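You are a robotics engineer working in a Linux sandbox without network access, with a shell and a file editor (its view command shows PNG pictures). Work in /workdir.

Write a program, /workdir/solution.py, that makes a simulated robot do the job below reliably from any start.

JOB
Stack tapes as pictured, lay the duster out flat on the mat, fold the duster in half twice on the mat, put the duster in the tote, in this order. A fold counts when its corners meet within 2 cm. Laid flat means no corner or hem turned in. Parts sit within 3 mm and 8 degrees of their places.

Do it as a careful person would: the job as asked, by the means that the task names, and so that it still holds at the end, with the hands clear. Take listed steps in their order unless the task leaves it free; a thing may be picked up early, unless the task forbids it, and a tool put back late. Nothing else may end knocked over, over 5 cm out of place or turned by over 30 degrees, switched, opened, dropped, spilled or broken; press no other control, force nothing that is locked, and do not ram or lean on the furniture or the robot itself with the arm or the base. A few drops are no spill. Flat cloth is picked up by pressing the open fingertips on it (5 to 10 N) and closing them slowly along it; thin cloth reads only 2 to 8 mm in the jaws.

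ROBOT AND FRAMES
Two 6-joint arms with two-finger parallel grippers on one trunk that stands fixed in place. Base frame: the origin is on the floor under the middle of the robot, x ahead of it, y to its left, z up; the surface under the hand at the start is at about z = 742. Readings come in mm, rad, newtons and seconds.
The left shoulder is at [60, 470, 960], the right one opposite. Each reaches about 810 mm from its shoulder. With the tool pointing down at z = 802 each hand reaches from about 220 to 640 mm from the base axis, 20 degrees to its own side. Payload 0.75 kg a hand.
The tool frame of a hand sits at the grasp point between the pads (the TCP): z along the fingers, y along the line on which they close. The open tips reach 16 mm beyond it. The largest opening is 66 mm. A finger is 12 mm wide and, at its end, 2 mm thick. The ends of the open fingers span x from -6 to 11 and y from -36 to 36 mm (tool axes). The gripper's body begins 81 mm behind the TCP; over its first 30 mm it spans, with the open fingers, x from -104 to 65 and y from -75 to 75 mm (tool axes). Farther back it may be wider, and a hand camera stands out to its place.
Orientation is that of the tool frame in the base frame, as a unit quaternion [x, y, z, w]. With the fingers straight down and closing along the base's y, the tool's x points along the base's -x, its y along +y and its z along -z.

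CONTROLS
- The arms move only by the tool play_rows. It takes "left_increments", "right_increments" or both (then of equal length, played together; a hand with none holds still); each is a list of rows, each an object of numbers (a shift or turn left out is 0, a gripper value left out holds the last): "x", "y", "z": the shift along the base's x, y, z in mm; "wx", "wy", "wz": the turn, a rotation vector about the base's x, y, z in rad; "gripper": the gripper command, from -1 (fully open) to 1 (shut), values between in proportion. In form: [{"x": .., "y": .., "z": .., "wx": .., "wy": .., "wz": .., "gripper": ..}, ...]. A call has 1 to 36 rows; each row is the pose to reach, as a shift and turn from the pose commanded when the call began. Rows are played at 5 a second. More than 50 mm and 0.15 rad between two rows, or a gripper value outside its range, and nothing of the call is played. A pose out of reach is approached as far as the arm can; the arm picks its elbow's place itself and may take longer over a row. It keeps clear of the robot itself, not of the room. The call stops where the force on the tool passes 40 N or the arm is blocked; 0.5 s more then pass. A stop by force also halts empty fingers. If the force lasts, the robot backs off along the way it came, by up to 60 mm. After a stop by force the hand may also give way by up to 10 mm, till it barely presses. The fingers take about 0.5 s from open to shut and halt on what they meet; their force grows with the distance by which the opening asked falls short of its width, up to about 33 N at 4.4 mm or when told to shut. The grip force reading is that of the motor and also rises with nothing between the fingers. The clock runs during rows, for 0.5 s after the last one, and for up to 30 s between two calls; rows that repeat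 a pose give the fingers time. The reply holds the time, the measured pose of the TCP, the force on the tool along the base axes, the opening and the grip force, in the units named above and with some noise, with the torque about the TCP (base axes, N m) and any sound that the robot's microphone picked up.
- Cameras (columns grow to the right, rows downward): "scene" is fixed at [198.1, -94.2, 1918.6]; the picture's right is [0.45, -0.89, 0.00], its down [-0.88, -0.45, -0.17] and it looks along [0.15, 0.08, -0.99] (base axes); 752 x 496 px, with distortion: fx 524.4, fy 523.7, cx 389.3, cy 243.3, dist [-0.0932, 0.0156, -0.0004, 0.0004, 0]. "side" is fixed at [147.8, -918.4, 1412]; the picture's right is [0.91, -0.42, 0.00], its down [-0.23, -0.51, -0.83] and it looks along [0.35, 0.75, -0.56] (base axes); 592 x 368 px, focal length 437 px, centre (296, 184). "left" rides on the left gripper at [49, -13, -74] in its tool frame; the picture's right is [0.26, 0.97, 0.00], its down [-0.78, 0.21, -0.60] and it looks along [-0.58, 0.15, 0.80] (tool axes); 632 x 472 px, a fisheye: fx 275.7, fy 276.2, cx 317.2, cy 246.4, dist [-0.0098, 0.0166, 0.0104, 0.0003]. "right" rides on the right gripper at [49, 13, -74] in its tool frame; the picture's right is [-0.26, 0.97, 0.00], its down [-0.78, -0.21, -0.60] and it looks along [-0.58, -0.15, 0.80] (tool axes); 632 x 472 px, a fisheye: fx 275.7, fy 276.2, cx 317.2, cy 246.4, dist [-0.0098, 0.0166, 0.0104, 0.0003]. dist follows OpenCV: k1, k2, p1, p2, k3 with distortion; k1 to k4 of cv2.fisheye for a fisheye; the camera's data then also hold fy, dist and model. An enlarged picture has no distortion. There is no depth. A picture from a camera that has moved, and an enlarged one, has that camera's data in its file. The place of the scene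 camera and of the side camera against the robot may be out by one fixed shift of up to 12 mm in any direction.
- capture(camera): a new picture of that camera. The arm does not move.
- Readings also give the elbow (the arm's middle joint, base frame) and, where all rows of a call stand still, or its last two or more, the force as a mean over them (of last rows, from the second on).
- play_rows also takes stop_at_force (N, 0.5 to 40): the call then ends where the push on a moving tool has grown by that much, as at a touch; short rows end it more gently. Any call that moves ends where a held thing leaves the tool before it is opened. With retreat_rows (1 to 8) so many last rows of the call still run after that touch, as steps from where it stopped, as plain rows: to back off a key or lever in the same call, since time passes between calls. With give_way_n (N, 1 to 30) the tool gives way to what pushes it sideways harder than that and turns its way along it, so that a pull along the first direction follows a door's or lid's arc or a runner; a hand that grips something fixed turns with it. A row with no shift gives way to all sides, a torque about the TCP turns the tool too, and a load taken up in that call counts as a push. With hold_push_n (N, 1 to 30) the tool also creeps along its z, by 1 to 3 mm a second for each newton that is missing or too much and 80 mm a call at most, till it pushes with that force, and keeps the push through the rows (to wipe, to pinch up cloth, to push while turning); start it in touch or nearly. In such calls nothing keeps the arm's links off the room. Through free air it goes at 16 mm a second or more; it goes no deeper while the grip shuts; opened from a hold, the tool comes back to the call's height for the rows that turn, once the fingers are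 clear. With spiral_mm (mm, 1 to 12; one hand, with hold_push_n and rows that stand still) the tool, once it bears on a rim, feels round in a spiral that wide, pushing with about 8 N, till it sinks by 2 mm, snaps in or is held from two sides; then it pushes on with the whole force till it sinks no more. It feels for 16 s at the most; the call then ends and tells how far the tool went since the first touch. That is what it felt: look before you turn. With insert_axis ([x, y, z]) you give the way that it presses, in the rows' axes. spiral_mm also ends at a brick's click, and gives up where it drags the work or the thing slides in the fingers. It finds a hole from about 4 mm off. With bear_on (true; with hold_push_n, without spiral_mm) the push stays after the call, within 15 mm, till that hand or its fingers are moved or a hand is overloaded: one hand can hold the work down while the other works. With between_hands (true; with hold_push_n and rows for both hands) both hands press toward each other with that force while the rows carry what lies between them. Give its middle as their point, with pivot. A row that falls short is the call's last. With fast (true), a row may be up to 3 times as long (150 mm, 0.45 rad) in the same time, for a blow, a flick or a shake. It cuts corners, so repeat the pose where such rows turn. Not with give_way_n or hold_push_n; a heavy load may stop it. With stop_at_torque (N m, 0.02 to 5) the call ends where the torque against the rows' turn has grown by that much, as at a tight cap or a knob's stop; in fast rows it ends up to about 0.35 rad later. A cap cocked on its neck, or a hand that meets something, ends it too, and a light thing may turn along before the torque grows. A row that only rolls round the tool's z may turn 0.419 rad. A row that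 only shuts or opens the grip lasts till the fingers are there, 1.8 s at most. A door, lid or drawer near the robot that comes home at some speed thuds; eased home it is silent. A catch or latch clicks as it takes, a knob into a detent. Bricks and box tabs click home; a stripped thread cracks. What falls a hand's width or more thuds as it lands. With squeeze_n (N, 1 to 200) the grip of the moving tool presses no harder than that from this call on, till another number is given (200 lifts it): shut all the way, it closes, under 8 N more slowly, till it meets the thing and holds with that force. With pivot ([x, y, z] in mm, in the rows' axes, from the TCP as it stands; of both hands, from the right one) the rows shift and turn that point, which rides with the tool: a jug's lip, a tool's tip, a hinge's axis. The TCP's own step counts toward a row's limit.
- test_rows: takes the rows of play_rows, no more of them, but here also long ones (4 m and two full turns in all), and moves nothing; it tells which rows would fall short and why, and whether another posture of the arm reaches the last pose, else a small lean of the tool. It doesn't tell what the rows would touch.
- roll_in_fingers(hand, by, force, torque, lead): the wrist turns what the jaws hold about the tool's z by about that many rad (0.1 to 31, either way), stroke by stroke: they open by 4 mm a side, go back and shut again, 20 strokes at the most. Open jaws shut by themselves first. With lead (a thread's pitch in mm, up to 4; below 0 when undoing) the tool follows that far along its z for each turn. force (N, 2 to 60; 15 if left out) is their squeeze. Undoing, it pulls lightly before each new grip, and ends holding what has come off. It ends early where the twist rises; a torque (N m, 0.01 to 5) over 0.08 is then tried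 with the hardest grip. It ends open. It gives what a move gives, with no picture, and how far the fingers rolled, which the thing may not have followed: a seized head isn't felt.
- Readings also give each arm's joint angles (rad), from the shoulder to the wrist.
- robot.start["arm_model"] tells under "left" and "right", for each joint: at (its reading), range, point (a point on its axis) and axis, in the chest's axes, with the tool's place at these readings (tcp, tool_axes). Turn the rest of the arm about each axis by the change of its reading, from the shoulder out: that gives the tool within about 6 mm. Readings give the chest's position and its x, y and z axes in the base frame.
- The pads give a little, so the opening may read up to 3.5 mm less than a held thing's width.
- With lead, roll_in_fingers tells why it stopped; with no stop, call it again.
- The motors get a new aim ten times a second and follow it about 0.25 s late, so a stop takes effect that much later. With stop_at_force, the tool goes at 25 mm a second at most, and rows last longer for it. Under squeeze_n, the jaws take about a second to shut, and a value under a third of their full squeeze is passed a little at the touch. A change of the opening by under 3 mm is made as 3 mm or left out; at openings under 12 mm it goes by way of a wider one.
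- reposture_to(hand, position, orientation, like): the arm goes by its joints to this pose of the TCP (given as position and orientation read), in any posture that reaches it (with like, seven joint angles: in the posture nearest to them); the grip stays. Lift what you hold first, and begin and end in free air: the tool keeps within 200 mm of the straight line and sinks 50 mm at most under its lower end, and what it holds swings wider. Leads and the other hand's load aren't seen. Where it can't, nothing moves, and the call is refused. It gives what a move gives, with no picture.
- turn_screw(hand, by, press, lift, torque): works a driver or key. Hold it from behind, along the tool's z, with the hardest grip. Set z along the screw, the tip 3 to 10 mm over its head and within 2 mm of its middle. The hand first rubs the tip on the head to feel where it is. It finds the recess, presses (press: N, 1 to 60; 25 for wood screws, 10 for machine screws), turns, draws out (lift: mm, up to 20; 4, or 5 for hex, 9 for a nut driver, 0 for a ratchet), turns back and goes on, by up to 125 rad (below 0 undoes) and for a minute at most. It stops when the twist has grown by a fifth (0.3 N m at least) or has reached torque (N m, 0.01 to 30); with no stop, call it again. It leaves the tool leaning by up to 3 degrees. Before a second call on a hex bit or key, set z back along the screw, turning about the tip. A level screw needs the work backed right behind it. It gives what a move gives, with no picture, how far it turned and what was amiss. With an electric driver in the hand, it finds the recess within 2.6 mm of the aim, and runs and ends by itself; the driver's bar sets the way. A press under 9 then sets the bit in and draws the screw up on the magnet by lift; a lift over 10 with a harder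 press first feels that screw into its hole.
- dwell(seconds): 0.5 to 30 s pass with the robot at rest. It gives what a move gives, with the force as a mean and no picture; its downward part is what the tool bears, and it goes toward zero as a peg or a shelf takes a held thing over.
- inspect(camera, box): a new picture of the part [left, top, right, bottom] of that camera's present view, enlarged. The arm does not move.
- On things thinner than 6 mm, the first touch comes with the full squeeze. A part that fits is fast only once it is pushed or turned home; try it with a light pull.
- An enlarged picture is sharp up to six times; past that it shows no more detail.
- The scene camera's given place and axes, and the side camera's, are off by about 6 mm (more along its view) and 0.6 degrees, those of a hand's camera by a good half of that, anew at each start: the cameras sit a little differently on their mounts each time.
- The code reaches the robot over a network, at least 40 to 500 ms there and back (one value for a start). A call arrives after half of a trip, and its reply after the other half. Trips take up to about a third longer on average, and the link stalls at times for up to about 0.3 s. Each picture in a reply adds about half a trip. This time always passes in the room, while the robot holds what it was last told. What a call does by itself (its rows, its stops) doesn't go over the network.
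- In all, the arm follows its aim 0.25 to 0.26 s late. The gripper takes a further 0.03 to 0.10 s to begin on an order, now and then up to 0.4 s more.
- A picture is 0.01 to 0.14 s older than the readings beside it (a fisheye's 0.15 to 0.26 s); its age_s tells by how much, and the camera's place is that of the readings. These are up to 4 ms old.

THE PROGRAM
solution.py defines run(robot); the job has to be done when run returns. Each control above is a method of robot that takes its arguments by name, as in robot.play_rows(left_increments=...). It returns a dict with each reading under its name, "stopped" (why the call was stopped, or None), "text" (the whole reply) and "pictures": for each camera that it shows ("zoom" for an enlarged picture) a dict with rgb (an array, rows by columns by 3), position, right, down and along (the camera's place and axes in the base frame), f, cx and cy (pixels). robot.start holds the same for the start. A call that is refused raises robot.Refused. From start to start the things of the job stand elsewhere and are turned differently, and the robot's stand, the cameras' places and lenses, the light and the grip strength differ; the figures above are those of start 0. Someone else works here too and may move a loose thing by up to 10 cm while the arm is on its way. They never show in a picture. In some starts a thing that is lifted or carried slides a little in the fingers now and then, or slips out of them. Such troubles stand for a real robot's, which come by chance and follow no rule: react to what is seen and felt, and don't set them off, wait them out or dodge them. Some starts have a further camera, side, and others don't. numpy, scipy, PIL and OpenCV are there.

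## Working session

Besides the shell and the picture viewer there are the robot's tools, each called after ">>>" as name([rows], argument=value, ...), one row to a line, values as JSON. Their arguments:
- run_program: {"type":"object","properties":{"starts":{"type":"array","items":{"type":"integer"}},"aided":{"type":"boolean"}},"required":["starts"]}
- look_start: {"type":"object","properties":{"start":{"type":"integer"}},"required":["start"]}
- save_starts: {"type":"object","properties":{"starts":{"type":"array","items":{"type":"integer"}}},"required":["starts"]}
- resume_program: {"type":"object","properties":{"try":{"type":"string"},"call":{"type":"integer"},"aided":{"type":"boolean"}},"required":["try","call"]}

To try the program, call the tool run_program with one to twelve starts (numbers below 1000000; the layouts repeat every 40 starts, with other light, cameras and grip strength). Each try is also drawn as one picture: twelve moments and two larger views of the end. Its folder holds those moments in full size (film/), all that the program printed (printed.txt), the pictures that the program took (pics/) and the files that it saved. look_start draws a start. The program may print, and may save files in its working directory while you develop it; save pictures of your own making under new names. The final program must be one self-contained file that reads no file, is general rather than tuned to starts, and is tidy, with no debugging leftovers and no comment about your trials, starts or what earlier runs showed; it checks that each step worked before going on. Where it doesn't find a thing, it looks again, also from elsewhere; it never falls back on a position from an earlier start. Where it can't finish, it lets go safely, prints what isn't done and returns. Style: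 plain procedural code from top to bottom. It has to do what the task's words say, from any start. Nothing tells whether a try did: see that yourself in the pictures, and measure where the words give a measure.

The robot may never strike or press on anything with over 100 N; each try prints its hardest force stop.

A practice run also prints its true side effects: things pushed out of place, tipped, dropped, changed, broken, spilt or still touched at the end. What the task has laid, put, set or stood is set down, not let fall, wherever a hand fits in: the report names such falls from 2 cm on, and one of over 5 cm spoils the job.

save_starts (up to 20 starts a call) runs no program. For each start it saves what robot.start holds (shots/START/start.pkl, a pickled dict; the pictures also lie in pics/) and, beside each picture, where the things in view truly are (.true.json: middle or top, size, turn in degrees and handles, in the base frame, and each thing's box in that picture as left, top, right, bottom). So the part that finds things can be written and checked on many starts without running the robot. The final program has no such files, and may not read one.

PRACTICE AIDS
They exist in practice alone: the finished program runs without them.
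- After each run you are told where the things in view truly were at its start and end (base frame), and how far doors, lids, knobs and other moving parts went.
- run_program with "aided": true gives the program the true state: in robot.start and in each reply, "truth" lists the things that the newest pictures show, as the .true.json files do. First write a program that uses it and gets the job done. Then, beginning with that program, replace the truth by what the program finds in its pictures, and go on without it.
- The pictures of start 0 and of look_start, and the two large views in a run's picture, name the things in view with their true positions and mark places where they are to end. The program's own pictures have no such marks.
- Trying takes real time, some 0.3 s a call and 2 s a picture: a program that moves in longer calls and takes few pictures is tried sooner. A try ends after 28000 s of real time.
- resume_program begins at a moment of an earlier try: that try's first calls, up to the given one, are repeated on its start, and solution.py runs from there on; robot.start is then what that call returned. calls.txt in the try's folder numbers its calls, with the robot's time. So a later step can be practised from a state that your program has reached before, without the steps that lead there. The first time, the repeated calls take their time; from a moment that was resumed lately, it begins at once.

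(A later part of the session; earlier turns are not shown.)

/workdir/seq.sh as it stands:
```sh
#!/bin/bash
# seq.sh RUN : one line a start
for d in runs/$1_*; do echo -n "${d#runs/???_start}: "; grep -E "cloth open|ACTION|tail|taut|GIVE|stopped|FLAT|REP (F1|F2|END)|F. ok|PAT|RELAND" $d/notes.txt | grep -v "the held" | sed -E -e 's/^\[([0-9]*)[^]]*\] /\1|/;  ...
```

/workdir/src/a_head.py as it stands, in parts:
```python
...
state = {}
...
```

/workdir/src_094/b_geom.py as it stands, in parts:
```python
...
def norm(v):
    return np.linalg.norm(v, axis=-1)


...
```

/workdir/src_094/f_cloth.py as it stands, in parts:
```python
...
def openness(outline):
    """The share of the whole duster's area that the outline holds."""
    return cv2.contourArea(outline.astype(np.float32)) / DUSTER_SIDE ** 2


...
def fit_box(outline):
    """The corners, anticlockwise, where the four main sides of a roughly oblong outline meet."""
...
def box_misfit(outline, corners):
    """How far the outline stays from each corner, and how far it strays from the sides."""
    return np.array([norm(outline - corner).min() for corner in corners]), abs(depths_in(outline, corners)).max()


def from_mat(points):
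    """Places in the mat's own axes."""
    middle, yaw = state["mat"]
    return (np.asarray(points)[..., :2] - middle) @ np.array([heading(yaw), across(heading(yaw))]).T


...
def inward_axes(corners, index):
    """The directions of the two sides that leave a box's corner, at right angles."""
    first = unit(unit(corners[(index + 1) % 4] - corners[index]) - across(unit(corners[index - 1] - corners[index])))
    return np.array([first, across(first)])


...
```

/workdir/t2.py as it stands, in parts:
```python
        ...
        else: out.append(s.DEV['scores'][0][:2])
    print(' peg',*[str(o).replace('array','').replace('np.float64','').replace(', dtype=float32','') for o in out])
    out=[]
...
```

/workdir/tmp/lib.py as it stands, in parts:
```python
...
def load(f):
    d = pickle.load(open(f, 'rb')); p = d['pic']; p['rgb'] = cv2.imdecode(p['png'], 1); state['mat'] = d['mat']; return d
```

```bash
cd /workdir && cat src/e_tapes.py
```

```text
# ---------------------------------------------------------------- seeing the tapes and the tote

def colour_of(rgb):
    """A colour's name, by its hue, which glare does not change."""
    red, green, blue = rgb - rgb.min()
    if max(red, green, blue) < (0.38 if blue > max(red, green) else 0.17) * (rgb.max() + 20):
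        return "black"
    return "blue" if blue > max(red, green) else "green" if green > 2 * red else "red" if red > 2.5 * green else "yellow"


def circle(centre, radius, rotation=np.eye(3), count=48):
    angles = np.linspace(0, 2 * np.pi, count, endpoint=False)
    return centre + radius * np.column_stack([np.cos(angles), np.sin(angles), 0 * angles]) @ rotation.T


def colour_around(pic, centre):
    """The colour of most of the face of a tape whose top has this centre."""
    pixels = project(pic, circle(centre, 23.5))
    colours = np.column_stack([sample(smooth(pic["rgb"][..., i], 1), pixels) for i in range(3)])
    names = [colour_of(rgb) for rgb in colours if np.isfinite(rgb).all()] or [None]
    return max(set(names), key=names.count)


def core_shade(colours):
    """Brightness in which a tape's cardboard core stands out from its face, whatever its colour."""
    return np.log(np.maximum(colours.min(-1), 0) + 15)


def peg_shade(colours):
    """Brightness in which the peg's top stands out from the chamfer round it."""
    return 3 * np.log(np.maximum(colours[..., :2].mean(-1), 0) + 15)


def tape_evidence(shade_at):
    """Along one radius: a core brighter than the hole, and either brighter than the face or a rim further out."""
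    hole, core, face, rim, beyond = (shade_at(radius) for radius in (13.9, 16.7, 19.5, 26.5, 31.5))
    return np.clip(core - hole, -0.3, 0.3) + np.clip(np.maximum(core - face, abs(rim - beyond) - abs(face - rim)), -0.3, 0.3)


def held_tape_evidence(shade_at):
    """Along one radius: a core brighter than the face, whatever shows through the hole."""
    return np.clip(2 * (shade_at(16.7) - shade_at(19.3)), -0.6, 0.6)


def peg_evidence(shade_at):
    """Along one radius: an even top, a darker chamfer and then something else."""
    middle, top, chamfer, beyond = (shade_at(radius) for radius in (7.5, 10.0, 12.7, 15.6))
    return 1.3 * np.clip(top - chamfer - abs(middle - top), -0.3, 0.3) + 0.7 * np.minimum(abs(beyond - chamfer), 0.3)


def find_rings(pic, shade, evidence, middle, half, z):
    """Centres of the round things on the level z near middle that give evidence all round, best first."""
    step, margin = 0.8, 42
    colours, origin = plan_view(pic, middle, np.add(half, margin * step), z, step)
    values = shade(smooth(colours, 0.6))
    rows, columns = np.subtract(values.shape, 2 * margin)

    def shifted(offset):
        row, column = margin + np.round(offset / step).astype(int)
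        return values[row:row + rows, column:column + columns]

    score = smooth(np.mean([evidence(lambda radius: shifted(radius * heading(angle)))
                            for angle in np.linspace(0, 2 * np.pi, 24, endpoint=False)], axis=0), 0.8)
    peaks = np.argwhere((score > 0.33) & (score == cv2.dilate(score, np.ones((51, 51), np.uint8))))
    if DEV.get('scores') is not None: DEV['scores'].append(np.sort(score[score == cv2.dilate(score, np.ones((51, 51), np.uint8))])[::-1][:6])  # DEV
    return [at(origin + step * (peak + margin), z) for peak in sorted(peaks, key=lambda peak: -score[tuple(peak)])]


def fit_ring(pic, shade, radius, centre, rotation, freedoms):
    """Refine the pose of a circle that is bright within; freedoms lists the shifts (0 to 2) and turns (3 to 5) to vary."""
    values = smooth(shade(pic["rgb"].astype(np.float32)), 1.0)

    def posed(free):
        change = np.zeros(6)
        change[freedoms] = free
        return centre + rotation @ change[:3], rotation @ turn(change[3:] / 20)

    def contrast(free):
        place, axes = posed(free)
        inner, outer = (sample(values, project(pic, circle(place, radius + gap, axes))) for gap in (-0.6, 0.6))
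        return np.nan_to_num(np.tanh(1.5 * (inner - outer))).mean()

    free = np.zeros(len(freedoms))
    for size in (2.0, 0.7):
        simplex = np.vstack([free, free + size * np.eye(len(free))])
        free = minimize(lambda v: -contrast(v), free, method="Nelder-Mead",
                        options=dict(initial_simplex=simplex, xatol=0.03, fatol=1e-4)).x
    return (*posed(free), contrast(free))


def find_tapes(pic, middle, half, z=MAT_Z + TAPE_HEIGHT - 1):
    """The centre of each tape's top, by colour."""
    tapes = {}
    for centre in find_rings(pic, core_shade, tape_evidence, middle, half, z):
        tapes.setdefault(colour_around(pic, centre), centre)
    return tapes


def find_tote(pic):
    """The tote's middle and the yaw of its long side, or None."""
    colours, origin = plan_view(pic, on_mat(0, -335), 330, TOTE_RIM_Z, 2.0)
    red, green, blue = np.moveaxis(colours, -1, 0)
    mask = ((blue - red > 0.3 * (blue + 15)) & (blue > green)).astype(np.uint8)
    mask = cv2.morphologyEx(mask, cv2.MORPH_OPEN, np.ones((2, 2), np.uint8))
    for contour in cv2.findContours(mask, cv2.RETR_EXTERNAL, cv2.CHAIN_APPROX_SIMPLE)[0]:
        middle, size, angle = cv2.minAreaRect((origin + 2 * contour[:, 0, ::-1] - 1).astype(np.float32))
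        if max(size) > 200 and DEV.get('scores') is not None: DEV['scores'].append(np.round(size))  # DEV
        if np.allclose(sorted(size)[::-1], 2 * TOTE_HALF, atol=22):
            return np.array(middle), wrap(np.radians(angle + 90 * (size[1] > size[0])), np.pi)
    return None


def tote_point(x, y):
    middle, yaw = state["tote"]
    return middle + x * heading(yaw) + y * across(heading(yaw))


def see_tote():
    """Clear the view and note where the tote stands now."""
    park()
    for pic in (lambda: look("scene"), lambda: look_closely(at(on_mat(0, -335), MAT_Z), 330), lambda: look("right")):
        state["tote"] = find_tote(pic())
        if state["tote"]:
            return
    raise Unfinished("the tote was not found")


def is_stacked(level):
    """Whether the tape of this level shows on the peg."""
    top = at(tote_point(-PEG_OFFSET, 0), TOTE_FLOOR_Z + (level + 1) * TAPE_HEIGHT)
    return colour_around(look_closely(top, 90), top) == TAPE_ORDER[level]


def see_tapes(colour):
    """The loose tapes, searched for until the one of this colour is among them."""
    tapes = {}
    for camera, y in (("scene", 330), ("scene", -160), ("left", 350), ("left", 80), ("right", -100), ("right", -335)):
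        middle = at(on_mat(0, y), MAT_Z)
        if camera in HANDS:
            move({camera: [reaching(camera, at(on_mat(0, y), 940))]}, step=45, rest=2)
        found = find_tapes(look(camera) if camera in HANDS else look_closely(middle, 330), middle, (220, 290))
        tapes.update({name: top for name, top in found.items() if norm(top[:2] - tote_point(-PEG_OFFSET, 0)) > 30})
        park()
        if colour in tapes:
            return tapes
    raise Unfinished("the %s tape was not found" % colour)


# ---------------------------------------------------------------- stacking the tapes

def handover_spot():
    """A place on the mat that both hands reach."""
    return np.array([on_mat(-130, 0)[0], state["shoulder"]["right"][1] + 455])


def tape_grip(hand, top, obstacles):
    """The rotation in which the hand can take the tape with most room for its fingers, or None."""
    obstacles = obstacles[norm(obstacles - top[:2]) > TAPE_RADIUS + 3]
    spot = at(handover_spot(), MAT_Z)
    needed = least_lean(hand, spot, outward(hand, spot), spare=30) if hand == "left" else 0.0
    options = []
    for twist in np.linspace(-1.5, 1.5, 21):
        yaw = outward(hand, top) + twist
        lean = least_lean(hand, at(top, MAT_Z), yaw, most=0.6, spare=14)
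        if lean is not None:
            room = min(norm(obstacles - top[:2] - side * 36 * across(heading(yaw))).min() for side in (-1, 1))
            options.append((max(0, 17 - room) + 2 * abs(twist) + 5 * lean, yaw, max(lean, needed)))
    return tool(*min(options)[1:]) if options else None


def obstacles_round(colour, tapes):
    """Points on the outline of everything that a finger should not land on."""
    walls = [(-160, -115), (160, -115), (160, 115), (-160, 115), (-160, -115), (-70, -115), (-70, 115)]
    parts = [line(tote_point(*a), tote_point(*b), 60) for a, b in zip(walls, walls[1:])]
    parts.append(circle(at(tote_point(-PEG_OFFSET, 0), 0), TAPE_RADIUS)[:, :2])
    parts += [circle(top, TAPE_RADIUS)[:, :2] for name, top in tapes.items() if name != colour]
    duster = cloth_outline(state["scene"], on_mat(0, 100), (260, 560))
    return np.vstack(parts + ([] if duster is None else [duster]))


def holds_tape(hand):
    return 50 < grip_width(hand) < 61


def held_tape(hand):
    """The pose of the held tape's top."""
    place, rotation = where(hand)
    return place + rotation @ state["held"][0], rotation @ state["held"][1]


def note_held_tape(hand, top, axes):
    place, rotation = where(hand)
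    state["held"] = rotation.T @ (top - place), rotation.T @ axes


def measure_held_tape(hand, pic):
    """See how the tape sits in the fingers now."""
    top, axes = held_tape(hand)
    guesses = [centre for drop in (0, 4, 8, 12, -4)
               for centre in find_rings(pic, core_shade, held_tape_evidence, top, 14, top[2] - drop)[:1]]
    fits = [fit_ring(pic, core_shade, CORE_RADIUS, centre, axes, [0, 1, 2, 4]) for centre in guesses]
    if fits:
        note_held_tape(hand, *max(fits, key=lambda fit: fit[2])[:2])
    note('held', hand, len(fits), state['held'][0], np.degrees(np.arcsin(state['held'][1][0, 2])).round(1), [round(float(f[2]), 2) for f in fits])  # DEV


def tape_pose(hand, xy, z):
    """The hand's pose that holds the tape level over xy with its underside at z."""
    rotation = turn(outward(hand, xy) * UP) @ state["held"][1].T
    return at(xy, z + TAPE_HEIGHT) - rotation @ state["held"][0], rotation


def carry_tape(hand, stops, step=30.0, rest=0, **options):
    """Take the tape through stops (xy, underside); tells whether it is still held."""
    move({hand: [tape_pose(hand, *stop) for stop in stops]}, step, rest, **options)
    return holds_tape(hand)


def underside(hand):
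    return held_tape(hand)[0][2] - TAPE_HEIGHT


def pick_tape(hand, colour, tapes):
    """Grip the tape across its rim; tells whether that worked."""
    for _ in range(4):
        top = tapes[colour]
        rotation = tape_grip(hand, top, obstacles_round(colour, tapes))
        if rotation is None:
            return False
        route = [reaching(hand, at(top, 860), yaw_of(rotation))] if tip(hand)[2] > 860 else []
        move({hand: route + [tip_pose(top + 42 * UP, rotation)]}, rest=1, widths={hand: OPENING})
        seen = find_tapes(look(hand), top, 130)
        note('pick', hand, colour, top, seen.get(colour), 'twist %.2f' % wrap(yaw_of(rotation) - outward(hand, top)), 'lean %.2f' % norm(tilt_of(rotation)))  # DEV
        if colour not in seen:
            return False
        tapes.update(seen)
        if norm(seen[colour] - top) < 10:
            break
    else:
        return False
    top = tapes[colour]
    grip = at(top[:2] + 1.5 * heading(outward(hand, top)), top[2] - 15)
    trust_reading(hand)
    move({hand: [tip_pose(grip + 25 * UP, rotation)]}, step=12, rest=1)
    settle({hand: tip_pose(grip + 23 * UP, rotation)}, 2.0, 5.0, 2)
    trust_reading(hand)
    move({hand: [tip_pose(grip, rotation)]}, step=12, rest=1)
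    show(hand, 'round tape %s' % grip)  # DEV
    if tip(hand)[2] > grip[2] + 6:
        return False
    set_grip({hand: 0.0}, 3)
    note_held_tape(hand, top, turn(yaw_of(rotation) * UP))
    return holds_tape(hand)


def lower_tape(hand, xy, z):
    """Lower the held tape until its underside rests at z; tells whether it got there."""
    for _ in range(3):
        state["aim"][hand][0][2] = read_pose(hand)[0][2]
        if not carry_tape(hand, [(xy, z - 1.5)], 10, 1, stop_at_force=20):
            return False
        show(hand, 'lowered %.1f' % (underside(hand) - z))  # DEV
        if underside(hand) < z + 3:
            return True
    return False


def hand_over_tape():
    """The left hand sets its tape down where the right one reaches it."""
    spot, here = handover_spot(), held_tape("left")[0][:2]
    if not carry_tape("left", [(here, MAT_Z + 50), ((spot[0], 0.7 * here[1] + 0.3 * spot[1]), MAT_Z + 42), (spot, MAT_Z + 30)], rest=1):
        return False
    measure_held_tape("left", look("left"))
    return lower_tape("left", spot, MAT_Z) or holds_tape("left")


def find_peg():
    """With a tape in the right hand, look straight down on the peg; its place, or None."""
    rough = tote_point(-PEG_OFFSET, 0)
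    view, here = rough + 45 * heading(outward("right", rough)), held_tape("right")[0][:2]
    beside = view + unit(here - view) * min(norm(here - view), 170)
    way = [(here, MAT_Z + 50), (beside, MAT_Z + 60)] if underside("right") < PEG_TOP_Z else []
    if not carry_tape("right", way + [(beside if way else here, PEG_TOP_Z + 35), (view, PEG_TOP_Z + 24)], rest=1):
        return None
    pic = look("right")
    measure_held_tape("right", pic)
    keep_pic('peg', pic)  # DEV
    for centre in find_rings(pic, peg_shade, peg_evidence, rough, 20, PEG_TOP_Z):
        return fit_ring(pic, peg_shade, PEG_TOP_RADIUS, centre, np.eye(3), [0, 1])[0][:2]
    return None


def thread_tape(level):
    """Slide the right hand's tape down the peg onto the stack; tells whether it got there."""
    for _ in range(4):
        peg = find_peg()
        note('peg', peg, tote_point(-PEG_OFFSET, 0))  # DEV
        if not holds_tape("right"):
            return False
        if peg is None:
            carry_tape("right", [(on_mat(-100, -100), PEG_TOP_Z + 30)])
            state["tote"] = find_tote(look("scene")) or state["tote"]
            continue
        trust_reading("right")
        carry_tape("right", [(peg, PEG_TOP_Z + 12)], 20, 1)
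        settle({"right": tape_pose("right", peg, PEG_TOP_Z + 7)}, 1.2, 4.0, 3)
        trust_reading("right")
        note('over peg', held_tape('right')[0] - at(peg, PEG_TOP_Z + 19))  # DEV
        if not carry_tape("right", [(peg, PEG_TOP_Z - 12)], 7, 1, stop_at_force=15):
            return False
        note('on peg', held_tape('right')[0] - at(peg, PEG_TOP_Z + 19)); show('right')  # DEV
        if underside("right") < PEG_TOP_Z - 7 and lower_tape("right", peg, TOTE_FLOOR_Z + level * TAPE_HEIGHT):
            return True
        carry_tape("right", [(held_tape("right")[0][:2], PEG_TOP_Z + 40)], 15)
    if holds_tape("right"):
        carry_tape("right", [(handover_spot(), PEG_TOP_Z + 30), (handover_spot(), MAT_Z + 25)])
        lower_tape("right", handover_spot(), MAT_Z)
    return False


def leave_tape(hand):
    """Open the hand and lift it straight off."""
    if grip_width(hand) < 62:
        set_grip({hand: OPENING}, 2)
    here, yaw = tip(hand), yaw_of(aimed(hand)[1])
    move({hand: [raised(aimed(hand), 40), reaching(hand, at(here, max(here[2] + 40, 875)), yaw)]}, step=25)


def stack_tape(level):
    colour = TAPE_ORDER[level]
    for _ in range(8):
        see_tote()
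        if is_stacked(level):
            return
        state["scene"] = look("scene")
        tapes = see_tapes(colour)
        top = tapes[colour]
        if least_lean("right", at(top, MAT_Z), outward("right", top), most=0.2, spare=8) is None:
            passed = pick_tape("left", colour, tapes) and hand_over_tape()
            leave_tape("left")
            if not passed:
                continue
            tapes[colour] = at(handover_spot(), MAT_Z + TAPE_HEIGHT)
            park()
        if pick_tape("right", colour, tapes):
            thread_tape(level)
        leave_tape("right")
    raise Unfinished("the %s tape could not be put on the peg" % colour)
```

```bash
cd /workdir && cat tmp/lib.py; ./seq.sh 094 | cut -c1-330; for d in runs/094_*; do echo -n "$d "; grep -m1 "cloth open" $d/notes.txt | cut -c1-22 | tr '\n' ' '; grep -E "FLAT|REP F1|REP F2|REP END" $d/notes.txt | cut -d']' -f1 | tr '\n' ' '; echo; done; nproc
```

```text
import sys, glob, pickle
src = ''.join(open(f).read() for f in sorted(glob.glob('/workdir/src/[a-z]_*.py'))) + open('/workdir/src/dev.py').read()
exec(compile(src, 'src', 'exec'))
def note(*a): pass
def load(f):
    d = pickle.load(open(f, 'rb')); p = d['pic']; p['rgb'] = cv2.imdecode(p['png'], 1); state['mat'] = d['mat']; return d
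42: .22@178 open .41@196 t367 S362T .57@226 hem S256F .99@255 FLAT:446 .50@294 F1:6,7 .25@342 F2:21 .25@347 .23@375 END:27 
44: .26@164 open .42@181 t375 S355T .56@210 hem GU .56@235 hem S222F .96@263 hem S263F .97@290 
46: .26@204 open .38@221 t373 S381T .66@250 hem GU .67@272 hem S257F 1.00@299 FLAT:452 .50@340 F1:4,6 .25@388 F2:19 .25@393 .22@424 END:21 
50: .19@168 open .35@185 t315 S307T .64@214 hem S255F .99@243 FLAT:446 .48@282 F1:11,13 .26@329 F2:26 .26@334 .24@362 END:52 
51: .26@229 open .58@246 t401 S344T .77@274 hem GU .78@299 hem S219F .99@327 
53: .26@165 open .42@182 t407 GU .38@203 t408 S378T .61@231 hem GU .30@252 hem GU .31@272 
54: .24@175 open .60@192 t421 S362T .69@220 hem S251F 1.00@246 FLAT:443 .50@285 F1:12,10 .26@333 F2:14 .26@338 .24@369 END:21 
55: .26@180 open GU .28@198 open .50@216 t407 S246T .98@242 respread GU 1.00@287 
56: .25@166 open GU .26@184 open .44@202 t397 S368T .75@233 hem S247F .94@259 respread 1.00@286 FLAT:443 .51@324 F1:13,14 .26@372 F2:14 .26@377 .25@408 END:15 
57: .24@177 open .38@194 t396 S412T .47@221 hem S254F .98@249 FLAT:444 .50@288 F1:10,7 GU .49@326 GU .47@361 .25@406 F2:176 F.F 
58: .24@168 open GU .24@185 open .41@202 t377 GU .34@223 t381 S376T .53@253 hem GU .55@276 
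59: .27@175 open .41@192 t380 S385T .47@221 hem S270F .84@254 respread .86@300 hem GU .86@323 
runs/094_start42 [178 258s 427r] cloth  [260 406s 961r [295 461s 1133r [343 520s 1331r [376 578s 1633r 
runs/094_start44 [164 256s 406r] cloth  
runs/094_start46 [204 303s 446r] cloth  [304 495s 992r [341 559s 1151r [389 622s 1365r [425 678s 1599r 
runs/094_start50 [168 283s 448r] cloth  [248 461s 1049r [283 526s 1226r [330 601s 1494r [363 659s 1716r 
runs/094_start51 [229 429s 625r] cloth  
runs/094_start53 [165 241s 398r] cloth  
runs/094_start54 [175 258s 427r] cloth  [251 396s 931r [286 458s 1122r [334 529s 1354r [370 584s 1572r 
runs/094_start55 [180 332s 457r] cloth  
runs/094_start56 [166 243s 365r] cloth  [291 469s 1031r [325 527s 1179r [373 591s 1398r [409 644s 1586r 
runs/094_start57 [177 302s 473r] cloth  [254 469s 1074r [289 538s 1257r [407 746s 1924r 
runs/094_start58 [168 303s 420r] cloth  
runs/094_start59 [175 277s 401r] cloth  
2
```

```bash
cd /workdir && cat > tmp/an1.py <<'EOF'
exec(open('/workdir/tmp/lib.py').read())
import glob, pickle
rows=[]
for f in sorted(glob.glob('/workdir/runs/*/*_cloth.pkl')):
    if int(f.split('/')[3][:3])<62: continue
    d=pickle.load(open(f,'rb'))
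    if 'corners' not in d: continue
    o=d['outline']; op=openness(o)
    c=d['corners']; sp=norm(c[:,None]-c[None]).max()
    if 0.2<op<0.34 and sp<70:
        rows.append((f,o,c,d['mat']))
pickle.dump(rows,open('/workdir/tmp/f2rows.pkl','wb')); print(len(rows))
EOF
python3 tmp/an1.py
```

```text
131
```

```bash
cd /workdir && cat > tmp/an2.py <<'EOF'
exec(open('/workdir/tmp/lib.py').read())
rows=pickle.load(open('/workdir/tmp/f2rows.pkl','rb'))
seen=set(); out=[]
for f,o,c,mat in rows:
    key=tuple(c.round().ravel())
    if key in seen: continue
    seen.add(key); state['mat']=mat
    b=fit_box(o); i=norm(b-c[:,:2].mean(0)).argmin(); ax=inward_axes(b,i)
    gaps,stray=box_misfit(o,b)
    s=norm(b[(i+1)%4]-b[i]), norm(b[i-1]-b[i])
    opp=norm(b[(i+2)%4]-b[i-1]), norm(b[(i+2)%4]-b[(i+1)%4])
    loc=-(c[:,:2]-b[i])@ax.T
    sp=norm(c[:,None]-c[None]).max()
    tote=from_mat(o.mean(0))[1]<-200
    out.append((tote,sp,f.split('/')[3]+'/'+f.split('/')[4][:3],s,opp,gaps[i],stray,openness(o),np.ptp(loc,axis=0),loc.max(0),loc.mean(0),np.ptp(c[:,2])))
for t,sp,f,s,opp,g,st,op,ptp,mx,mean,dz in sorted(out,key=lambda r:r[:2]):
    if not t: print('%s %2.0f %-16s s %3.0f %3.0f opp %3.0f %3.0f gap %2.0f stray %2.0f op %.3f | ptp %2.0f %2.0f max %3.0f %3.0f mean %3.0f %3.0f dz %2.0f'%('T' if t else 'M',sp,f,*s,*opp,g,st,op,*ptp,*mx,*mean,dz))
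EOF
python3 tmp/an2.py
```

```text
M 12 067_start10/963  s 160 157 opp 149 164 gap  2 stray  5 op 0.247 | ptp 12  3 max  -1  -3 mean  -9  -4 dz  9
M 14 094_start54/333  s 160 162 opp 162 156 gap  6 stray  5 op 0.256 | ptp  5 12 max  -1  -0 mean  -4  -8 dz 11
M 14 094_start56/372  s 157 160 opp 162 161 gap  8 stray  6 op 0.256 | ptp  5 10 max  -2  -0 mean  -6  -5 dz 12
M 14 083_start3/380   s 157 163 opp 157 161 gap  7 stray  5 op 0.253 | ptp  8 11 max  -0   1 mean  -4  -5 dz  6
M 16 080_start3/376   s 159 160 opp 156 161 gap  3 stray  2 op 0.252 | ptp  5 10 max  -3   1 mean  -5  -3 dz 12
M 16 067_start10/945  s 155 171 opp 153 162 gap  4 stray  8 op 0.255 | ptp 12 11 max   0  -6 mean  -6 -11 dz  9
M 16 078_start2/370   s 158 159 opp 159 158 gap  8 stray  5 op 0.251 | ptp  9 13 max   1   3 mean  -4  -4 dz 12
M 18 081_start43/468  s 140 159 opp 150 156 gap  2 stray 12 op 0.223 | ptp 10 16 max   7   1 mean   1  -5 dz 14
M 18 067_start3/440   s 172 163 opp 150 158 gap  6 stray  4 op 0.257 | ptp 17  3 max  -3  -3 mean -12  -5 dz  7
M 19 094_start46/388  s 158 161 opp 156 161 gap 11 stray 10 op 0.247 | ptp 18 12 max  -2  -2 mean -12 -10 dz  5
M 19 093_start3/357   s 159 163 opp 156 159 gap  8 stray  7 op 0.254 | ptp 16 14 max   3  -1 mean  -7  -7 dz 12
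M 19 067_start7/822   s 157 170 opp 161 157 gap  7 stray 11 op 0.258 | ptp 10 15 max  -2  -4 mean  -7 -11 dz 12
M 20 067_start7/840   s 159 163 opp 159 158 gap  4 stray  3 op 0.253 | ptp  6 16 max  -3  -2 mean  -5  -7 dz 13
M 20 067_start5/709   s 161 170 opp 148 162 gap  8 stray  8 op 0.253 | ptp 17  6 max  -2 -10 mean -10 -14 dz 13
M 20 081_start45/565  s 163 139 opp 164 158 gap  6 stray  6 op 0.241 | ptp 17 12 max  -2  -2 mean  -8  -6 dz  8
M 20 081_start44/408  s 161 167 opp 157 151 gap 16 stray 13 op 0.250 | ptp 15 14 max  -0  -4 mean  -7 -13 dz 13
M 21 084_start3/380   s 160 164 opp 154 159 gap  7 stray  5 op 0.253 | ptp 16 13 max  -3   1 mean  -9  -6 dz 13
M 21 094_start42/342  s 156 157 opp 158 158 gap  7 stray  6 op 0.247 | ptp  8 12 max   0   1 mean  -4  -4 dz 18
M 22 067_start10/523  s 157 160 opp 148 157 gap  6 stray  6 op 0.241 | ptp 21  7 max  -0  -4 mean -10  -8 dz 11
M 22 067_start10/541  s 171 163 opp 144 158 gap 13 stray 10 op 0.251 | ptp 19 11 max  -3  -2 mean -14  -7 dz 10
M 23 067_start3/785   s 170 159 opp 155 160 gap 10 stray  9 op 0.259 | ptp 16 11 max  -2  -1 mean -13  -5 dz 14
M 25 081_start41/111  s 163 165 opp 157 131 gap  6 stray  4 op 0.235 | ptp  9 23 max  -4  -3 mean  -8 -16 dz  9
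M 25 067_start3/769   s 162 162 opp 154 160 gap 13 stray 10 op 0.252 | ptp 16 15 max  -2  -3 mean -10 -10 dz 14
M 25 081_start46/631  s 159 162 opp 156 156 gap  7 stray  5 op 0.250 | ptp 21 18 max  -2  -2 mean  -9 -10 dz  9
M 25 067_start0/451   s 161 163 opp 157 164 gap  1 stray 13 op 0.257 | ptp 10 20 max  -1   5 mean  -5  -5 dz 15
M 26 081_start52/655  s 165 167 opp 155 156 gap 11 stray  9 op 0.256 | ptp 11 23 max  -0  -0 mean  -5 -13 dz  7
M 26 067_start7/379   s 168 160 opp 156 162 gap 17 stray 13 op 0.256 | ptp 24 13 max  -5  -3 mean -20 -10 dz  4
M 26 081_start43/100  s 165 160 opp 150 159 gap 11 stray  9 op 0.250 | ptp 22 15 max  -3  -0 mean -12  -6 dz 13
M 26 094_start50/329  s 166 165 opp 156 162 gap  8 stray  7 op 0.261 | ptp 24 19 max  -1   0 mean  -8 -10 dz 11
M 27 067_start3/405   s 160 162 opp 162 159 gap  3 stray  4 op 0.259 | ptp 25 11 max  -4   1 mean -13  -5 dz  9
M 29 067_start6/127   s 170 161 opp 151 161 gap 15 stray 11 op 0.256 | ptp 23 16 max  -0  -3 mean -15 -11 dz 20
M 29 067_start3/422   s 176 160 opp 157 159 gap  2 stray  6 op 0.263 | ptp 28  2 max  -1  -2 mean -15  -3 dz  9
M 29 067_start6/129   s 169 162 opp 153 162 gap 15 stray 11 op 0.257 | ptp 23 17 max  -1  -1 mean -15 -10 dz 18
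M 29 067_start5/488   s 160 150 opp 160 167 gap  5 stray  5 op 0.250 | ptp 22  8 max  -0  -4 mean  -8  -8 dz 19
M 29 079_start3/374   s 169 158 opp 153 161 gap  3 stray  5 op 0.257 | ptp 28 10 max   0   2 mean -10  -2 dz  6
M 30 067_start6/125   s 162 171 opp 160 156 gap  8 stray 12 op 0.259 | ptp 23 16 max  -5  -7 mean -16 -16 dz 21
M 30 067_start6/498   s 184 156 opp 165 158 gap 17 stray 15 op 0.266 | ptp 24 16 max -12   0 mean -25  -5 dz  9
M 30 067_start6/777   s 172 154 opp 157 156 gap 18 stray 13 op 0.247 | ptp 24 13 max -11 -10 mean -23 -15 dz 21
M 30 067_start9/518   s 169 164 opp 153 157 gap 13 stray 10 op 0.255 | ptp 13 29 max  -7   1 mean -16 -11 dz  8
M 30 067_start1/985   s 160 159 opp 161 161 gap  4 stray  4 op 0.256 | ptp 28  9 max  -0  -4 mean -12  -8 dz  8
M 30 081_start41/364  s 162 161 opp 157 158 gap  7 stray  5 op 0.253 | ptp 29  9 max  -5   0 mean -14  -3 dz  8
M 31 067_start0/433   s 156 171 opp 155 161 gap  2 stray 11 op 0.256 | ptp 13 21 max   1  -1 mean  -3  -9 dz 21
M 33 067_start6/480   s 187 162 opp 163 155 gap 21 stray 16 op 0.269 | ptp 28 18 max -11  -2 mean -25  -8 dz  9
M 33 067_start6/462   s 172 160 opp 151 157 gap  5 stray  3 op 0.255 | ptp 32 19 max  -2  -2 mean -18  -8 dz 11
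M 33 081_start48/414  s 160 165 opp 158 166 gap 16 stray 14 op 0.258 | ptp 27 19 max   0 -11 mean  -8 -19 dz 20
M 35 067_start7/362   s 152 161 opp 159 157 gap  7 stray  7 op 0.247 | ptp 32 22 max   2   1 mean -11 -12 dz  6
M 36 081_start48/955  s 163 173 opp 157 150 gap 20 stray 13 op 0.254 | ptp 17 25 max  -5  -1 mean -11 -14 dz 19
M 36 067_start9/500   s 160 169 opp 155 157 gap  8 stray  7 op 0.254 | ptp 18 30 max  -3   1 mean -12 -13 dz 14
M 39 076_start3/371   s 168 161 opp 146 160 gap 17 stray 14 op 0.245 | ptp 20 34 max   1  -1 mean -12 -18 dz 15
M 41 081_start47/476  s 165 164 opp 158 162 gap 17 stray 14 op 0.256 | ptp 32 23 max  -3  -8 mean -16 -17 dz 12
M 53 082_start3/382   s 174 180 opp 161 156 gap 28 stray 19 op 0.266 | ptp 41 33 max  -4  -7 mean -22 -23 dz  9
M 55 067_start2/360   s 173 164 opp 134 164 gap 24 stray 17 op 0.241 | ptp 33 18 max -17 -10 mean -34 -18 dz 40
M 61 081_start40/383  s 157 155 opp 162 156 gap  3 stray 16 op 0.242 | ptp 41 45 max  -0  -3 mean -19 -21 dz 29
```

```bash
cd /workdir && for s in 42 46 50 54 56 57; do echo "== $s"; sed -n '/FLAT/,$p' runs/094_start$s/notes.txt | grep -E "hold|stopped|said|REP|folded|behind|draw |RELAND|GIVE" | sed -e 's/^\[\([0-9]*\)[^]]*\]/\1/; s/array(//g; s/np.float64//g' | cut -c1-215 | head -${N:-19}; done
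```

```text
== 42
275 hold {'reach': {'left': 19.9, 'right': 21.7}, 'inset': {'left': 18.7, 'right': 18.1}} 275
288 REP low 2-1 [  2. -10.] z [0. 3.] 3-4 [  4. -12.] z [ 6. 12.] pairs 10 14
295 REP F1 2-1 [ 1. -6.] z [0. 3.] 3-4 [ 4. -4.] z [6. 9.] pairs 6 7
295 folded? open 0.498 sides [312.7 158.5 316.8 157.8] gaps [1.6 3.4 2.3 1.4] stray 2.4 at [[-166.0, -22.0], [107.0, -176.0], [187.0, -39.0], [-89.0, 115.0]]
296 REP seen True [10. -4.]
297 REP seen True [-0. -8.]
312 hold {'reach': {'left': 22.1, 'right': 20.9}, 'inset': {'left': 7.9, 'right': 23.1}} 131
321 REP held from tip [[288, 24, -34], [288, 19, -31], [0, 16, 9], [-6, 21, -4]] span 135 [1.9, 3.3]
324 behind 0.00
324 draw 116 back 190.0
326 REP drawn from tip [[211, 33, -164], [211, 28, -161], [3, 16, 8], [-4, 21, -3]] span 132 [1.9, 3.3]
334 REP low from tip [[17, 22, -15], [24, 13, -13], [3, 16, 9], [-5, 21, -2]] span 131 [1.9, 3.3]
335 REP low (  8  -8  2) (-14  -6 24) (-22  -2 13) z1 0 all 32 at [ -57. -108.]
343 REP F2 (  8  -8  1) (  8  -7  3) ( -4  -4 18) z1 0 all 21 at [ -57. -108.]
343 folded? open 0.247 sides [157.  156.1 157.6 157.6] gaps [1.1 7.3 1.6 1.4] stray 5.6 at [[-182.0, -26.0], [-51.0, -112.0], [33.0, 20.0], [-98.0, 108.0]]
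344 REP seen True [ 5. -1.]
347 folded? open 0.247 sides [157.1 155.8 157.6 157.6] gaps [1.1 7.3 1.4 1.4] stray 5.6 at [[-182.0, -26.0], [-51.0, -112.0], [32.0, 20.0], [-98.0, 108.0]]
364 REP held ( 19  -7  0) ( 15  -9  2) (  3  -7 18) z1 0 all 24 at [ -56. -109.]
375 folded? open 0.229 sides [146.1 155.  148.7 154.7] gaps [0.5 1.6 2.5 5.5] stray 10.7 at [[-36.0, -271.0], [-32.0, -417.0], [124.0, -414.0], [119.0, -265.0]]
== 46
319 hold {'reach': {'left': 19.5, 'right': 20.2}, 'inset': {'left': 19.2, 'right': 19.8}} 278
320 stopped: stopped in row 3 (left hand): the held thing left the tool; the commanded pose is now the measured one
334 REP low 2-1 [  4. -11.] z [ 2. 11.] 3-4 [  2. -11.] z [ 0. 22.] pairs 15 25
341 REP F1 2-1 [ 4. -1.] z [2. 3.] 3-4 [ 4. -3.] z [0. 3.] pairs 4 6
341 folded? open 0.497 sides [161.7 315.1 152.5 317.6] gaps [2.7 2.6 1.4 6.7] stray 6.8 at [[-182.0, 27.0], [-96.0, -110.0], [170.0, 60.0], [90.0, 190.0]]
342 REP seen True [ 4. -5.]
343 REP seen True [ 5. -6.]
358 hold {'reach': {'left': 20.3, 'right': 19.1}, 'inset': {'left': 15.5, 'right': 9.8}} 135
367 REP held from tip [[288, 15, -35], [290, 18, -32], [-2, 5, 8], [0, 13, -4]] span 137 [1.8, 1.8]
370 behind 0.00
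370 draw 126 back 190.0
372 REP drawn from tip [[226, 2, -165], [221, 12, -163], [1, 5, 8], [0, 12, -3]] span 137 [1.8, 1.8]
380 REP low from tip [[18, 4, -15], [14, 16, -12], [0, 5, 9], [1, 12, -4]] span 133 [1.8, 1.8]
381 REP low ( -6  11  3) (-18  -1 24) (-18   6 11) z1 0 all 30 at [-38. 107.]
389 REP F2 ( -4  11  2) ( 10   3  2) ( -8  -1  5) z1 0 all 19 at [-39. 107.]
389 folded? open 0.247 sides [160.6 155.8 160.7 158. ] gaps [ 3.   4.1 12.5 11.3] stray 9.8 at [[-159.0, 24.0], [-62.0, -104.0], [58.0, -4.0], [-38.0, 125.0]]
390 REP seen True [ -1. -12.]
393 folded? open 0.247 sides [160.8 155.7 160.4 158.1] gaps [ 3.1  4.1 12.3 11.1] stray 9.6 at [[-159.0, 24.0], [-62.0, -104.0], [58.0, -4.0], [-38.0, 125.0]]
407 stopped: stopped in row 2 (right hand): the held thing left the tool; the commanded pose is now the measured one
== 50
263 hold {'reach': {'left': 19.5, 'right': 20.7}, 'inset': {'left': 17.1, 'right': 20.9}} 275
276 REP low 2-1 [  5. -10.] z [ 2. 23.] 3-4 [  3. -14.] z [ 1. 23.] pairs 24 27
283 REP F1 2-1 [7. 8.] z [0. 0.] 3-4 [ 6. -2.] z [ 0. 11.] pairs 11 13
283 folded? open 0.476 sides [319.1 149.7 299.5 160.7] gaps [8.6 5.2 1.1 3.5] stray 8.9 at [[-165.0, -21.0], [102.0, -196.0], [177.0, -66.0], [-67.0, 106.0]]
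284 REP seen True [ 3. -3.]
285 REP seen True [10.  8.]
299 hold {'reach': {'left': 23.8, 'right': 18.1}, 'inset': {'left': 8.9, 'right': 19.9}} 121
303 stopped: stopped in row 2 (left hand): the held thing left the tool; the commanded pose is now the measured one
308 REP held from tip [[287, -4, -35], [290, 8, -35], [-2, 7, 12], [0, 17, 1]] span 120 [2.4, 1.8]
311 behind 0.00
311 draw 126 back 205.68024410103038
313 REP drawn from tip [[240, -2, -149], [226, 20, -150], [1, 6, 12], [1, 17, 1]] span 124 [2.4, 1.8]
321 REP low from tip [[18, -4, -14], [9, 20, -15], [1, 7, 13], [1, 16, 2]] span 123 [2.6, 1.8]
322 REP low (-13  22  0) (-18   8 28) (-20  17 17) z1 1 all 33 at [ -19. -102.]
330 REP F2 (-13  22  0) (  7  17  0) ( -8  23 11) z1 1 all 26 at [ -19. -102.]
330 folded? open 0.261 sides [165.3 165.8 161.7 155.5] gaps [ 7.6  7.9 10.4  0.4] stray 7.5 at [[-153.0, -17.0], [-28.0, -126.0], [81.0, -1.0], [-48.0, 97.0]]
331 REP seen True [-6.  6.]
334 folded? open 0.261 sides [165.1 165.5 161.8 155.7] gaps [7.7 8.  9.7 0.7] stray 7.0 at [[-153.0, -17.0], [-29.0, -126.0], [80.0, -1.0], [-47.0, 98.0]]
351 REP held ( -5  26  0) (  2  15  0) ( -2  24 12) z1 0 all 27 at [ -19. -103.]
== 54
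266 hold {'reach': {'left': 21.1, 'right': 17.9}, 'inset': {'left': 19.2, 'right': 17.2}} 282
279 REP low 2-1 [  8. -13.] z [ 0. 12.] 3-4 [  8. -14.] z [ 0. 20.] pairs 19 25
286 REP F1 2-1 [ 7. -5.] z [0. 9.] 3-4 [ 6. -2.] z [0. 8.] pairs 12 10
286 folded? open 0.503 sides [318.1 156.8 312.1 162.4] gaps [5.6 9.1 1.2 0.2] stray 6.5 at [[-176.0, -20.0], [91.0, -194.0], [175.0, -61.0], [-84.0, 113.0]]
287 REP seen True [5. 1.]
288 REP seen True [ 4. -6.]
303 hold {'reach': {'left': 22.0, 'right': 20.0}, 'inset': {'left': 14.0, 'right': 16.5}} 132
308 stopped: stopped in row 3 (left hand): the held thing left the tool; the commanded pose is now the measured one
312 REP held from tip [[293, 6, -34], [299, 1, -25], [-1, 6, 9], [0, 15, -2]] span 131 [2.3, 2.2]
315 behind 0.00
315 draw 106 back 190.0
317 REP drawn from tip [[222, 4, -165], [225, -1, -156], [1, 6, 9], [1, 15, -2]] span 134 [2.3, 2.2]
325 REP low from tip [[14, 16, -16], [18, 12, -12], [1, 7, 9], [1, 15, -2]] span 130 [2.5, 2.3]
326 REP low (  5  -3  4) (-12 -10 25) (-13  -2 14) z1 0 all 29 at [-57. -95.]
334 REP F2 (  6  -3  3) ( 12  -5  3) (  2  -5 11) z1 0 all 14 at [-57. -95.]
334 folded? open 0.256 sides [162.  159.9 156.2 162.3] gaps [2.9 6.3 4.7 1.7] stray 5.1 at [[-179.0, -10.0], [-47.0, -103.0], [43.0, 29.0], [-83.0, 121.0]]
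335 REP seen True [-5. -0.]
338 folded? open 0.256 sides [161.9 159.8 156.2 162.4] gaps [2.4 6.6 4.6 2. ] stray 4.9 at [[-179.0, -10.0], [-47.0, -103.0], [43.0, 29.0], [-83.0, 121.0]]
355 stopped: stopped in row 3 (right hand): the held thing left the tool; the commanded pose is now the measured one
== 56
305 hold {'reach': {'left': 22.9, 'right': 16.2}, 'inset': {'left': 18.0, 'right': 18.6}} 278
318 REP low 2-1 [  5. -16.] z [ 0. 26.] 3-4 [  9. -12.] z [ 0. 17.] pairs 31 23
325 REP F1 2-1 [ 2. -8.] z [ 0. 10.] 3-4 [ 7. -1.] z [ 0. 12.] pairs 13 14
325 folded? open 0.509 sides [318.5 161.4 317.3 158.9] gaps [5.4 6.2 1.8 1.4] stray 4.2 at [[-168.0, -18.0], [96.0, -196.0], [185.0, -61.0], [-80.0, 114.0]]
326 REP seen True [ 8. -3.]
327 REP seen True [-0. -8.]
342 hold {'reach': {'left': 22.3, 'right': 19.9}, 'inset': {'left': 15.1, 'right': 16.3}} 130
346 stopped: stopped in row 3 (left hand): the held thing left the tool; the commanded pose is now the measured one
351 REP held from tip [[292, 27, -35], [294, 19, -25], [-3, 3, 7], [-2, 13, -2]] span 131 [2.6, 2.2]
354 behind 0.00
354 draw 96 back 190.0
356 REP drawn from tip [[223, 4, -167], [225, -3, -156], [0, 3, 6], [-1, 12, -3]] span 131 [2.2, 2.2]
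364 REP low from tip [[11, 13, -15], [17, 7, -13], [0, 3, 7], [0, 12, -2]] span 130 [2.6, 2.2]
365 REP low (  6  -5  2) (-10 -11 22) (-11  -2 13) z1 0 all 27 at [-60. -89.]
373 REP F2 (  5  -5  2) ( 10  -5  9) (  4  -3 12) z1 0 all 14 at [-60. -89.]
373 folded? open 0.256 sides [159.8 157.2 160.6 161.9] gaps [2.5 7.5 2.4 1.5] stray 6.3 at [[-181.0, -1.0], [-53.0, -97.0], [45.0, 26.0], [-80.0, 126.0]]
374 REP seen True [-4.  4.]
377 folded? open 0.256 sides [160.2 157.2 160.4 162. ] gaps [2.7 7.6 2.2 1.3] stray 6.2 at [[-181.0, -1.0], [-53.0, -97.0], [45.0, 26.0], [-80.0, 126.0]]
394 stopped: stopped in row 3 (right hand): the held thing left the tool; the commanded pose is now the measured one
== 57
269 hold {'reach': {'left': 20.0, 'right': 19.4}, 'inset': {'left': 17.7, 'right': 18.2}} 278
282 REP low 2-1 [ -2. -11.] z [0. 7.] 3-4 [  1. -14.] z [2. 6.] pairs 13 15
289 REP F1 2-1 [-9. -4.] z [0. 2.] 3-4 [-0. -4.] z [2. 8.] pairs 10 7
289 folded? open 0.500 sides [159.8 315.5 157.1 316.5] gaps [1.3 4.1 4.1 5.4] stray 5.5 at [[-148.0, 22.0], [-74.0, -120.0], [205.0, 26.0], [134.0, 166.0]]
290 REP seen True [ 2. -7.]
291 REP seen True [ 5. -5.]
306 hold {'reach': {'left': 19.6, 'right': 21.3}, 'inset': {'left': 22.0, 'right': 14.3}} 124
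310 stopped: stopped in row 3 (right hand): the held thing left the tool; the commanded pose is now the measured one
315 REP held from tip [[296, 17, -36], [288, 12, -34], [-2, 10, 7], [-19, 6, -36]] span 130 [1.9, 3.2]
318 behind 0.49
319 GIVE UP {'left': 1.9, 'right': 3.2}
326 folded? open 0.485 sides [160.3 315.6 157.7 301.6] gaps [9.9 6.7 3.5 6.4] stray 8.8 at [[-133.0, 28.0], [-74.0, -121.0], [205.0, 27.0], [134.0, 168.0]]
341 hold {'reach': {'left': 20.3, 'right': 24.2}, 'inset': {'left': 14.2, 'right': 11.7}} 119
345 stopped: stopped in row 2 (right hand): the held thing left the tool; the commanded pose is now the measured one
346 stopped: stopped in row 3 (right hand): the held thing left the tool; the commanded pose is now the measured one
350 REP held from tip [[288, 21, -34], [280, 16, -32], [-1, 8, -10], [-7, -24, -33]] span 122 [1.9, 2.6]
353 behind 0.59
354 GIVE UP {'left': 1.9, 'right': 2.6}
361 folded? open 0.475 sides [159.8 312.9 158.  296.5] gaps [13.2  7.1  3.6  6. ] stray 16.8 at [[-129.0, 30.0], [-72.0, -119.0], [205.0, 27.0], [134.0, 168.0]]
```

```bash
cd /workdir && grep -H -E "REP (END|F2) " runs/09[3-4]_*/notes.txt runs/08[5-9]*/notes.txt runs/09[0-2]*/notes.txt | sed -E 's/runs\///; s/\/notes.txt:\[[^]]*\] REP//; s/ at \[.*//' | tail -n 32; python3 - <<'EOF'
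exec(open('/workdir/tmp/an2.py').read().replace('if not t:','if t and f>"085":'))
EOF
```

```text
093_start3 F2 (  0   2  5) ( 17  -5  6) (  7 -12 12) z1 0 all 19
093_start3 END ( -8  17  3) ( 11   9  4) ( -2   8 13) z1 2 all 21
094_start42 F2 (  8  -8  1) (  8  -7  3) ( -4  -4 18) z1 0 all 21
094_start42 END (  1   1  4) (-10   1  6) (-19   0 21) z1 2 all 27
094_start46 F2 ( -4  11  2) ( 10   3  2) ( -8  -1  5) z1 0 all 19
094_start46 END ( -5  11  4) (  1  -1  6) (-18   7  6) z1 2 all 21
094_start50 F2 (-13  22  0) (  7  17  0) ( -8  23 11) z1 1 all 26
094_start50 END (-18  44  2) ( -4  39  2) (-17  49 10) z1 3 all 52
094_start54 F2 (  6  -3  3) ( 12  -5  3) (  2  -5 11) z1 0 all 14
094_start54 END ( -4   4  4) (  2  -5  4) (-16   2 12) z1 2 all 21
094_start56 F2 (  5  -5  2) ( 10  -5  9) (  4  -3 12) z1 0 all 14
094_start56 END ( -3   2  6) (  5 -10 11) ( -9  -5 13) z1 2 all 15
094_start57 F2 ( -5  -0  2) (-30   5 31) (-144 -100 16) z1 0 all 176
085_start3 F2 (  3  -4  2) (  8 -11  4) (  7  -8  6) z1 0 all 14
085_start3 END (-81 -39  2) (-79 -28  2) (-86 -26  3) z1 2 all 90
086_start3 F2 (  3  -4  2) (  8 -11  4) (  7  -8  6) z1 0 all 14
086_start3 END (  5   0  5) ( 18 -15  2) ( 22   2  5) z1 10 all 25
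087_start3 F2 (  3  -4  2) (  8 -11  4) (  7  -8  6) z1 0 all 14
087_start3 END ( 45   1  2) ( 60 -12  3) (  6 -43  6) z1 29 all 66
088_start3 F2 (  3  -4  2) (  8 -11  4) (  7  -8  6) z1 0 all 14
088_start3 END ( 23   4  2) ( 24   2  3) ( 10  13  4) z1 2 all 24
089_start3 F2 (  3  -4  2) (  8 -11  4) (  7  -8  6) z1 0 all 14
089_start3 END ( -1  -0  6) (  2  -7  9) (-12   3 10) z1 2 all 17
090_start3 F2 (  3  -4  2) (  8 -11  4) (  7  -8  6) z1 0 all 14
090_start3 END (  6 -18  5) (  6 -17  7) ( -8  -9  8) z1 2 all 19
T 13 097_start3/444   s 161 197 opp 188  91 gap  4 stray 20 op 0.218 | ptp 11 10 max   3   1 mean  -3  -3 dz  7
T 15 094_start56/408  s 163 159 opp 156 149 gap  9 stray  7 op 0.246 | ptp 12 14 max  -1  -2 mean  -6  -9 dz 11
T 17 089_start3/419   s 153 159 opp 152 156 gap  6 stray  6 op 0.243 | ptp 14 10 max  -0  -4 mean  -5  -8 dz  8
T 18 099_start3/415   s 157 153 opp 156 158 gap  3 stray  5 op 0.241 | ptp  7 18 max   1   0 mean  -3  -9 dz  2
T 19 090_start3/419   s 152 153 opp 152 155 gap  6 stray  6 op 0.236 | ptp 14 18 max   1  -1 mean  -4 -12 dz  6
T 21 094_start46/424  s 148 159 opp 139 153 gap  8 stray 16 op 0.225 | ptp 19 12 max  -2  -0 mean  -9  -7 dz  4
T 21 093_start3/388   s 154 161 opp 149 152 gap  9 stray 10 op 0.236 | ptp 19 17 max   0  -1 mean -10 -10 dz 11
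T 21 094_start54/369  s 158 154 opp 158 151 gap  3 stray  5 op 0.243 | ptp  9 18 max   3   1 mean  -0  -6 dz 10
T 24 088_start3/419   s 150 159 opp 155 157 gap 10 stray  8 op 0.240 | ptp 24 13 max  -0   2 mean -10  -7 dz  2
T 25 086_start3/418   s 154 168 opp 162 165 gap  6 stray 10 op 0.259 | ptp 17 22 max   1  -2 mean  -4 -13 dz  8
T 25 089_start3/434   s 161 160 opp 150 155 gap 11 stray  8 op 0.244 | ptp 20 16 max   1  -1 mean -11  -7 dz  4
T 27 094_start42/375  s 155 146 opp 155 149 gap  2 stray 11 op 0.229 | ptp  2 20 max   0  -1 mean  -0  -9 dz 19
T 27 096_start3/415   s 163 153 opp 151 160 gap  9 stray  7 op 0.245 | ptp 13 23 max  -0  -0 mean  -6 -12 dz  4
T 33 090_start3/434   s 165 165 opp 147 153 gap 22 stray 14 op 0.245 | ptp 25 22 max  -3  -3 mean -14 -18 dz  4
T 52 094_start50/362  s 167 148 opp 151 153 gap 11 stray 11 op 0.236 | ptp 48 19 max  -0   3 mean -16  -8 dz  8
```

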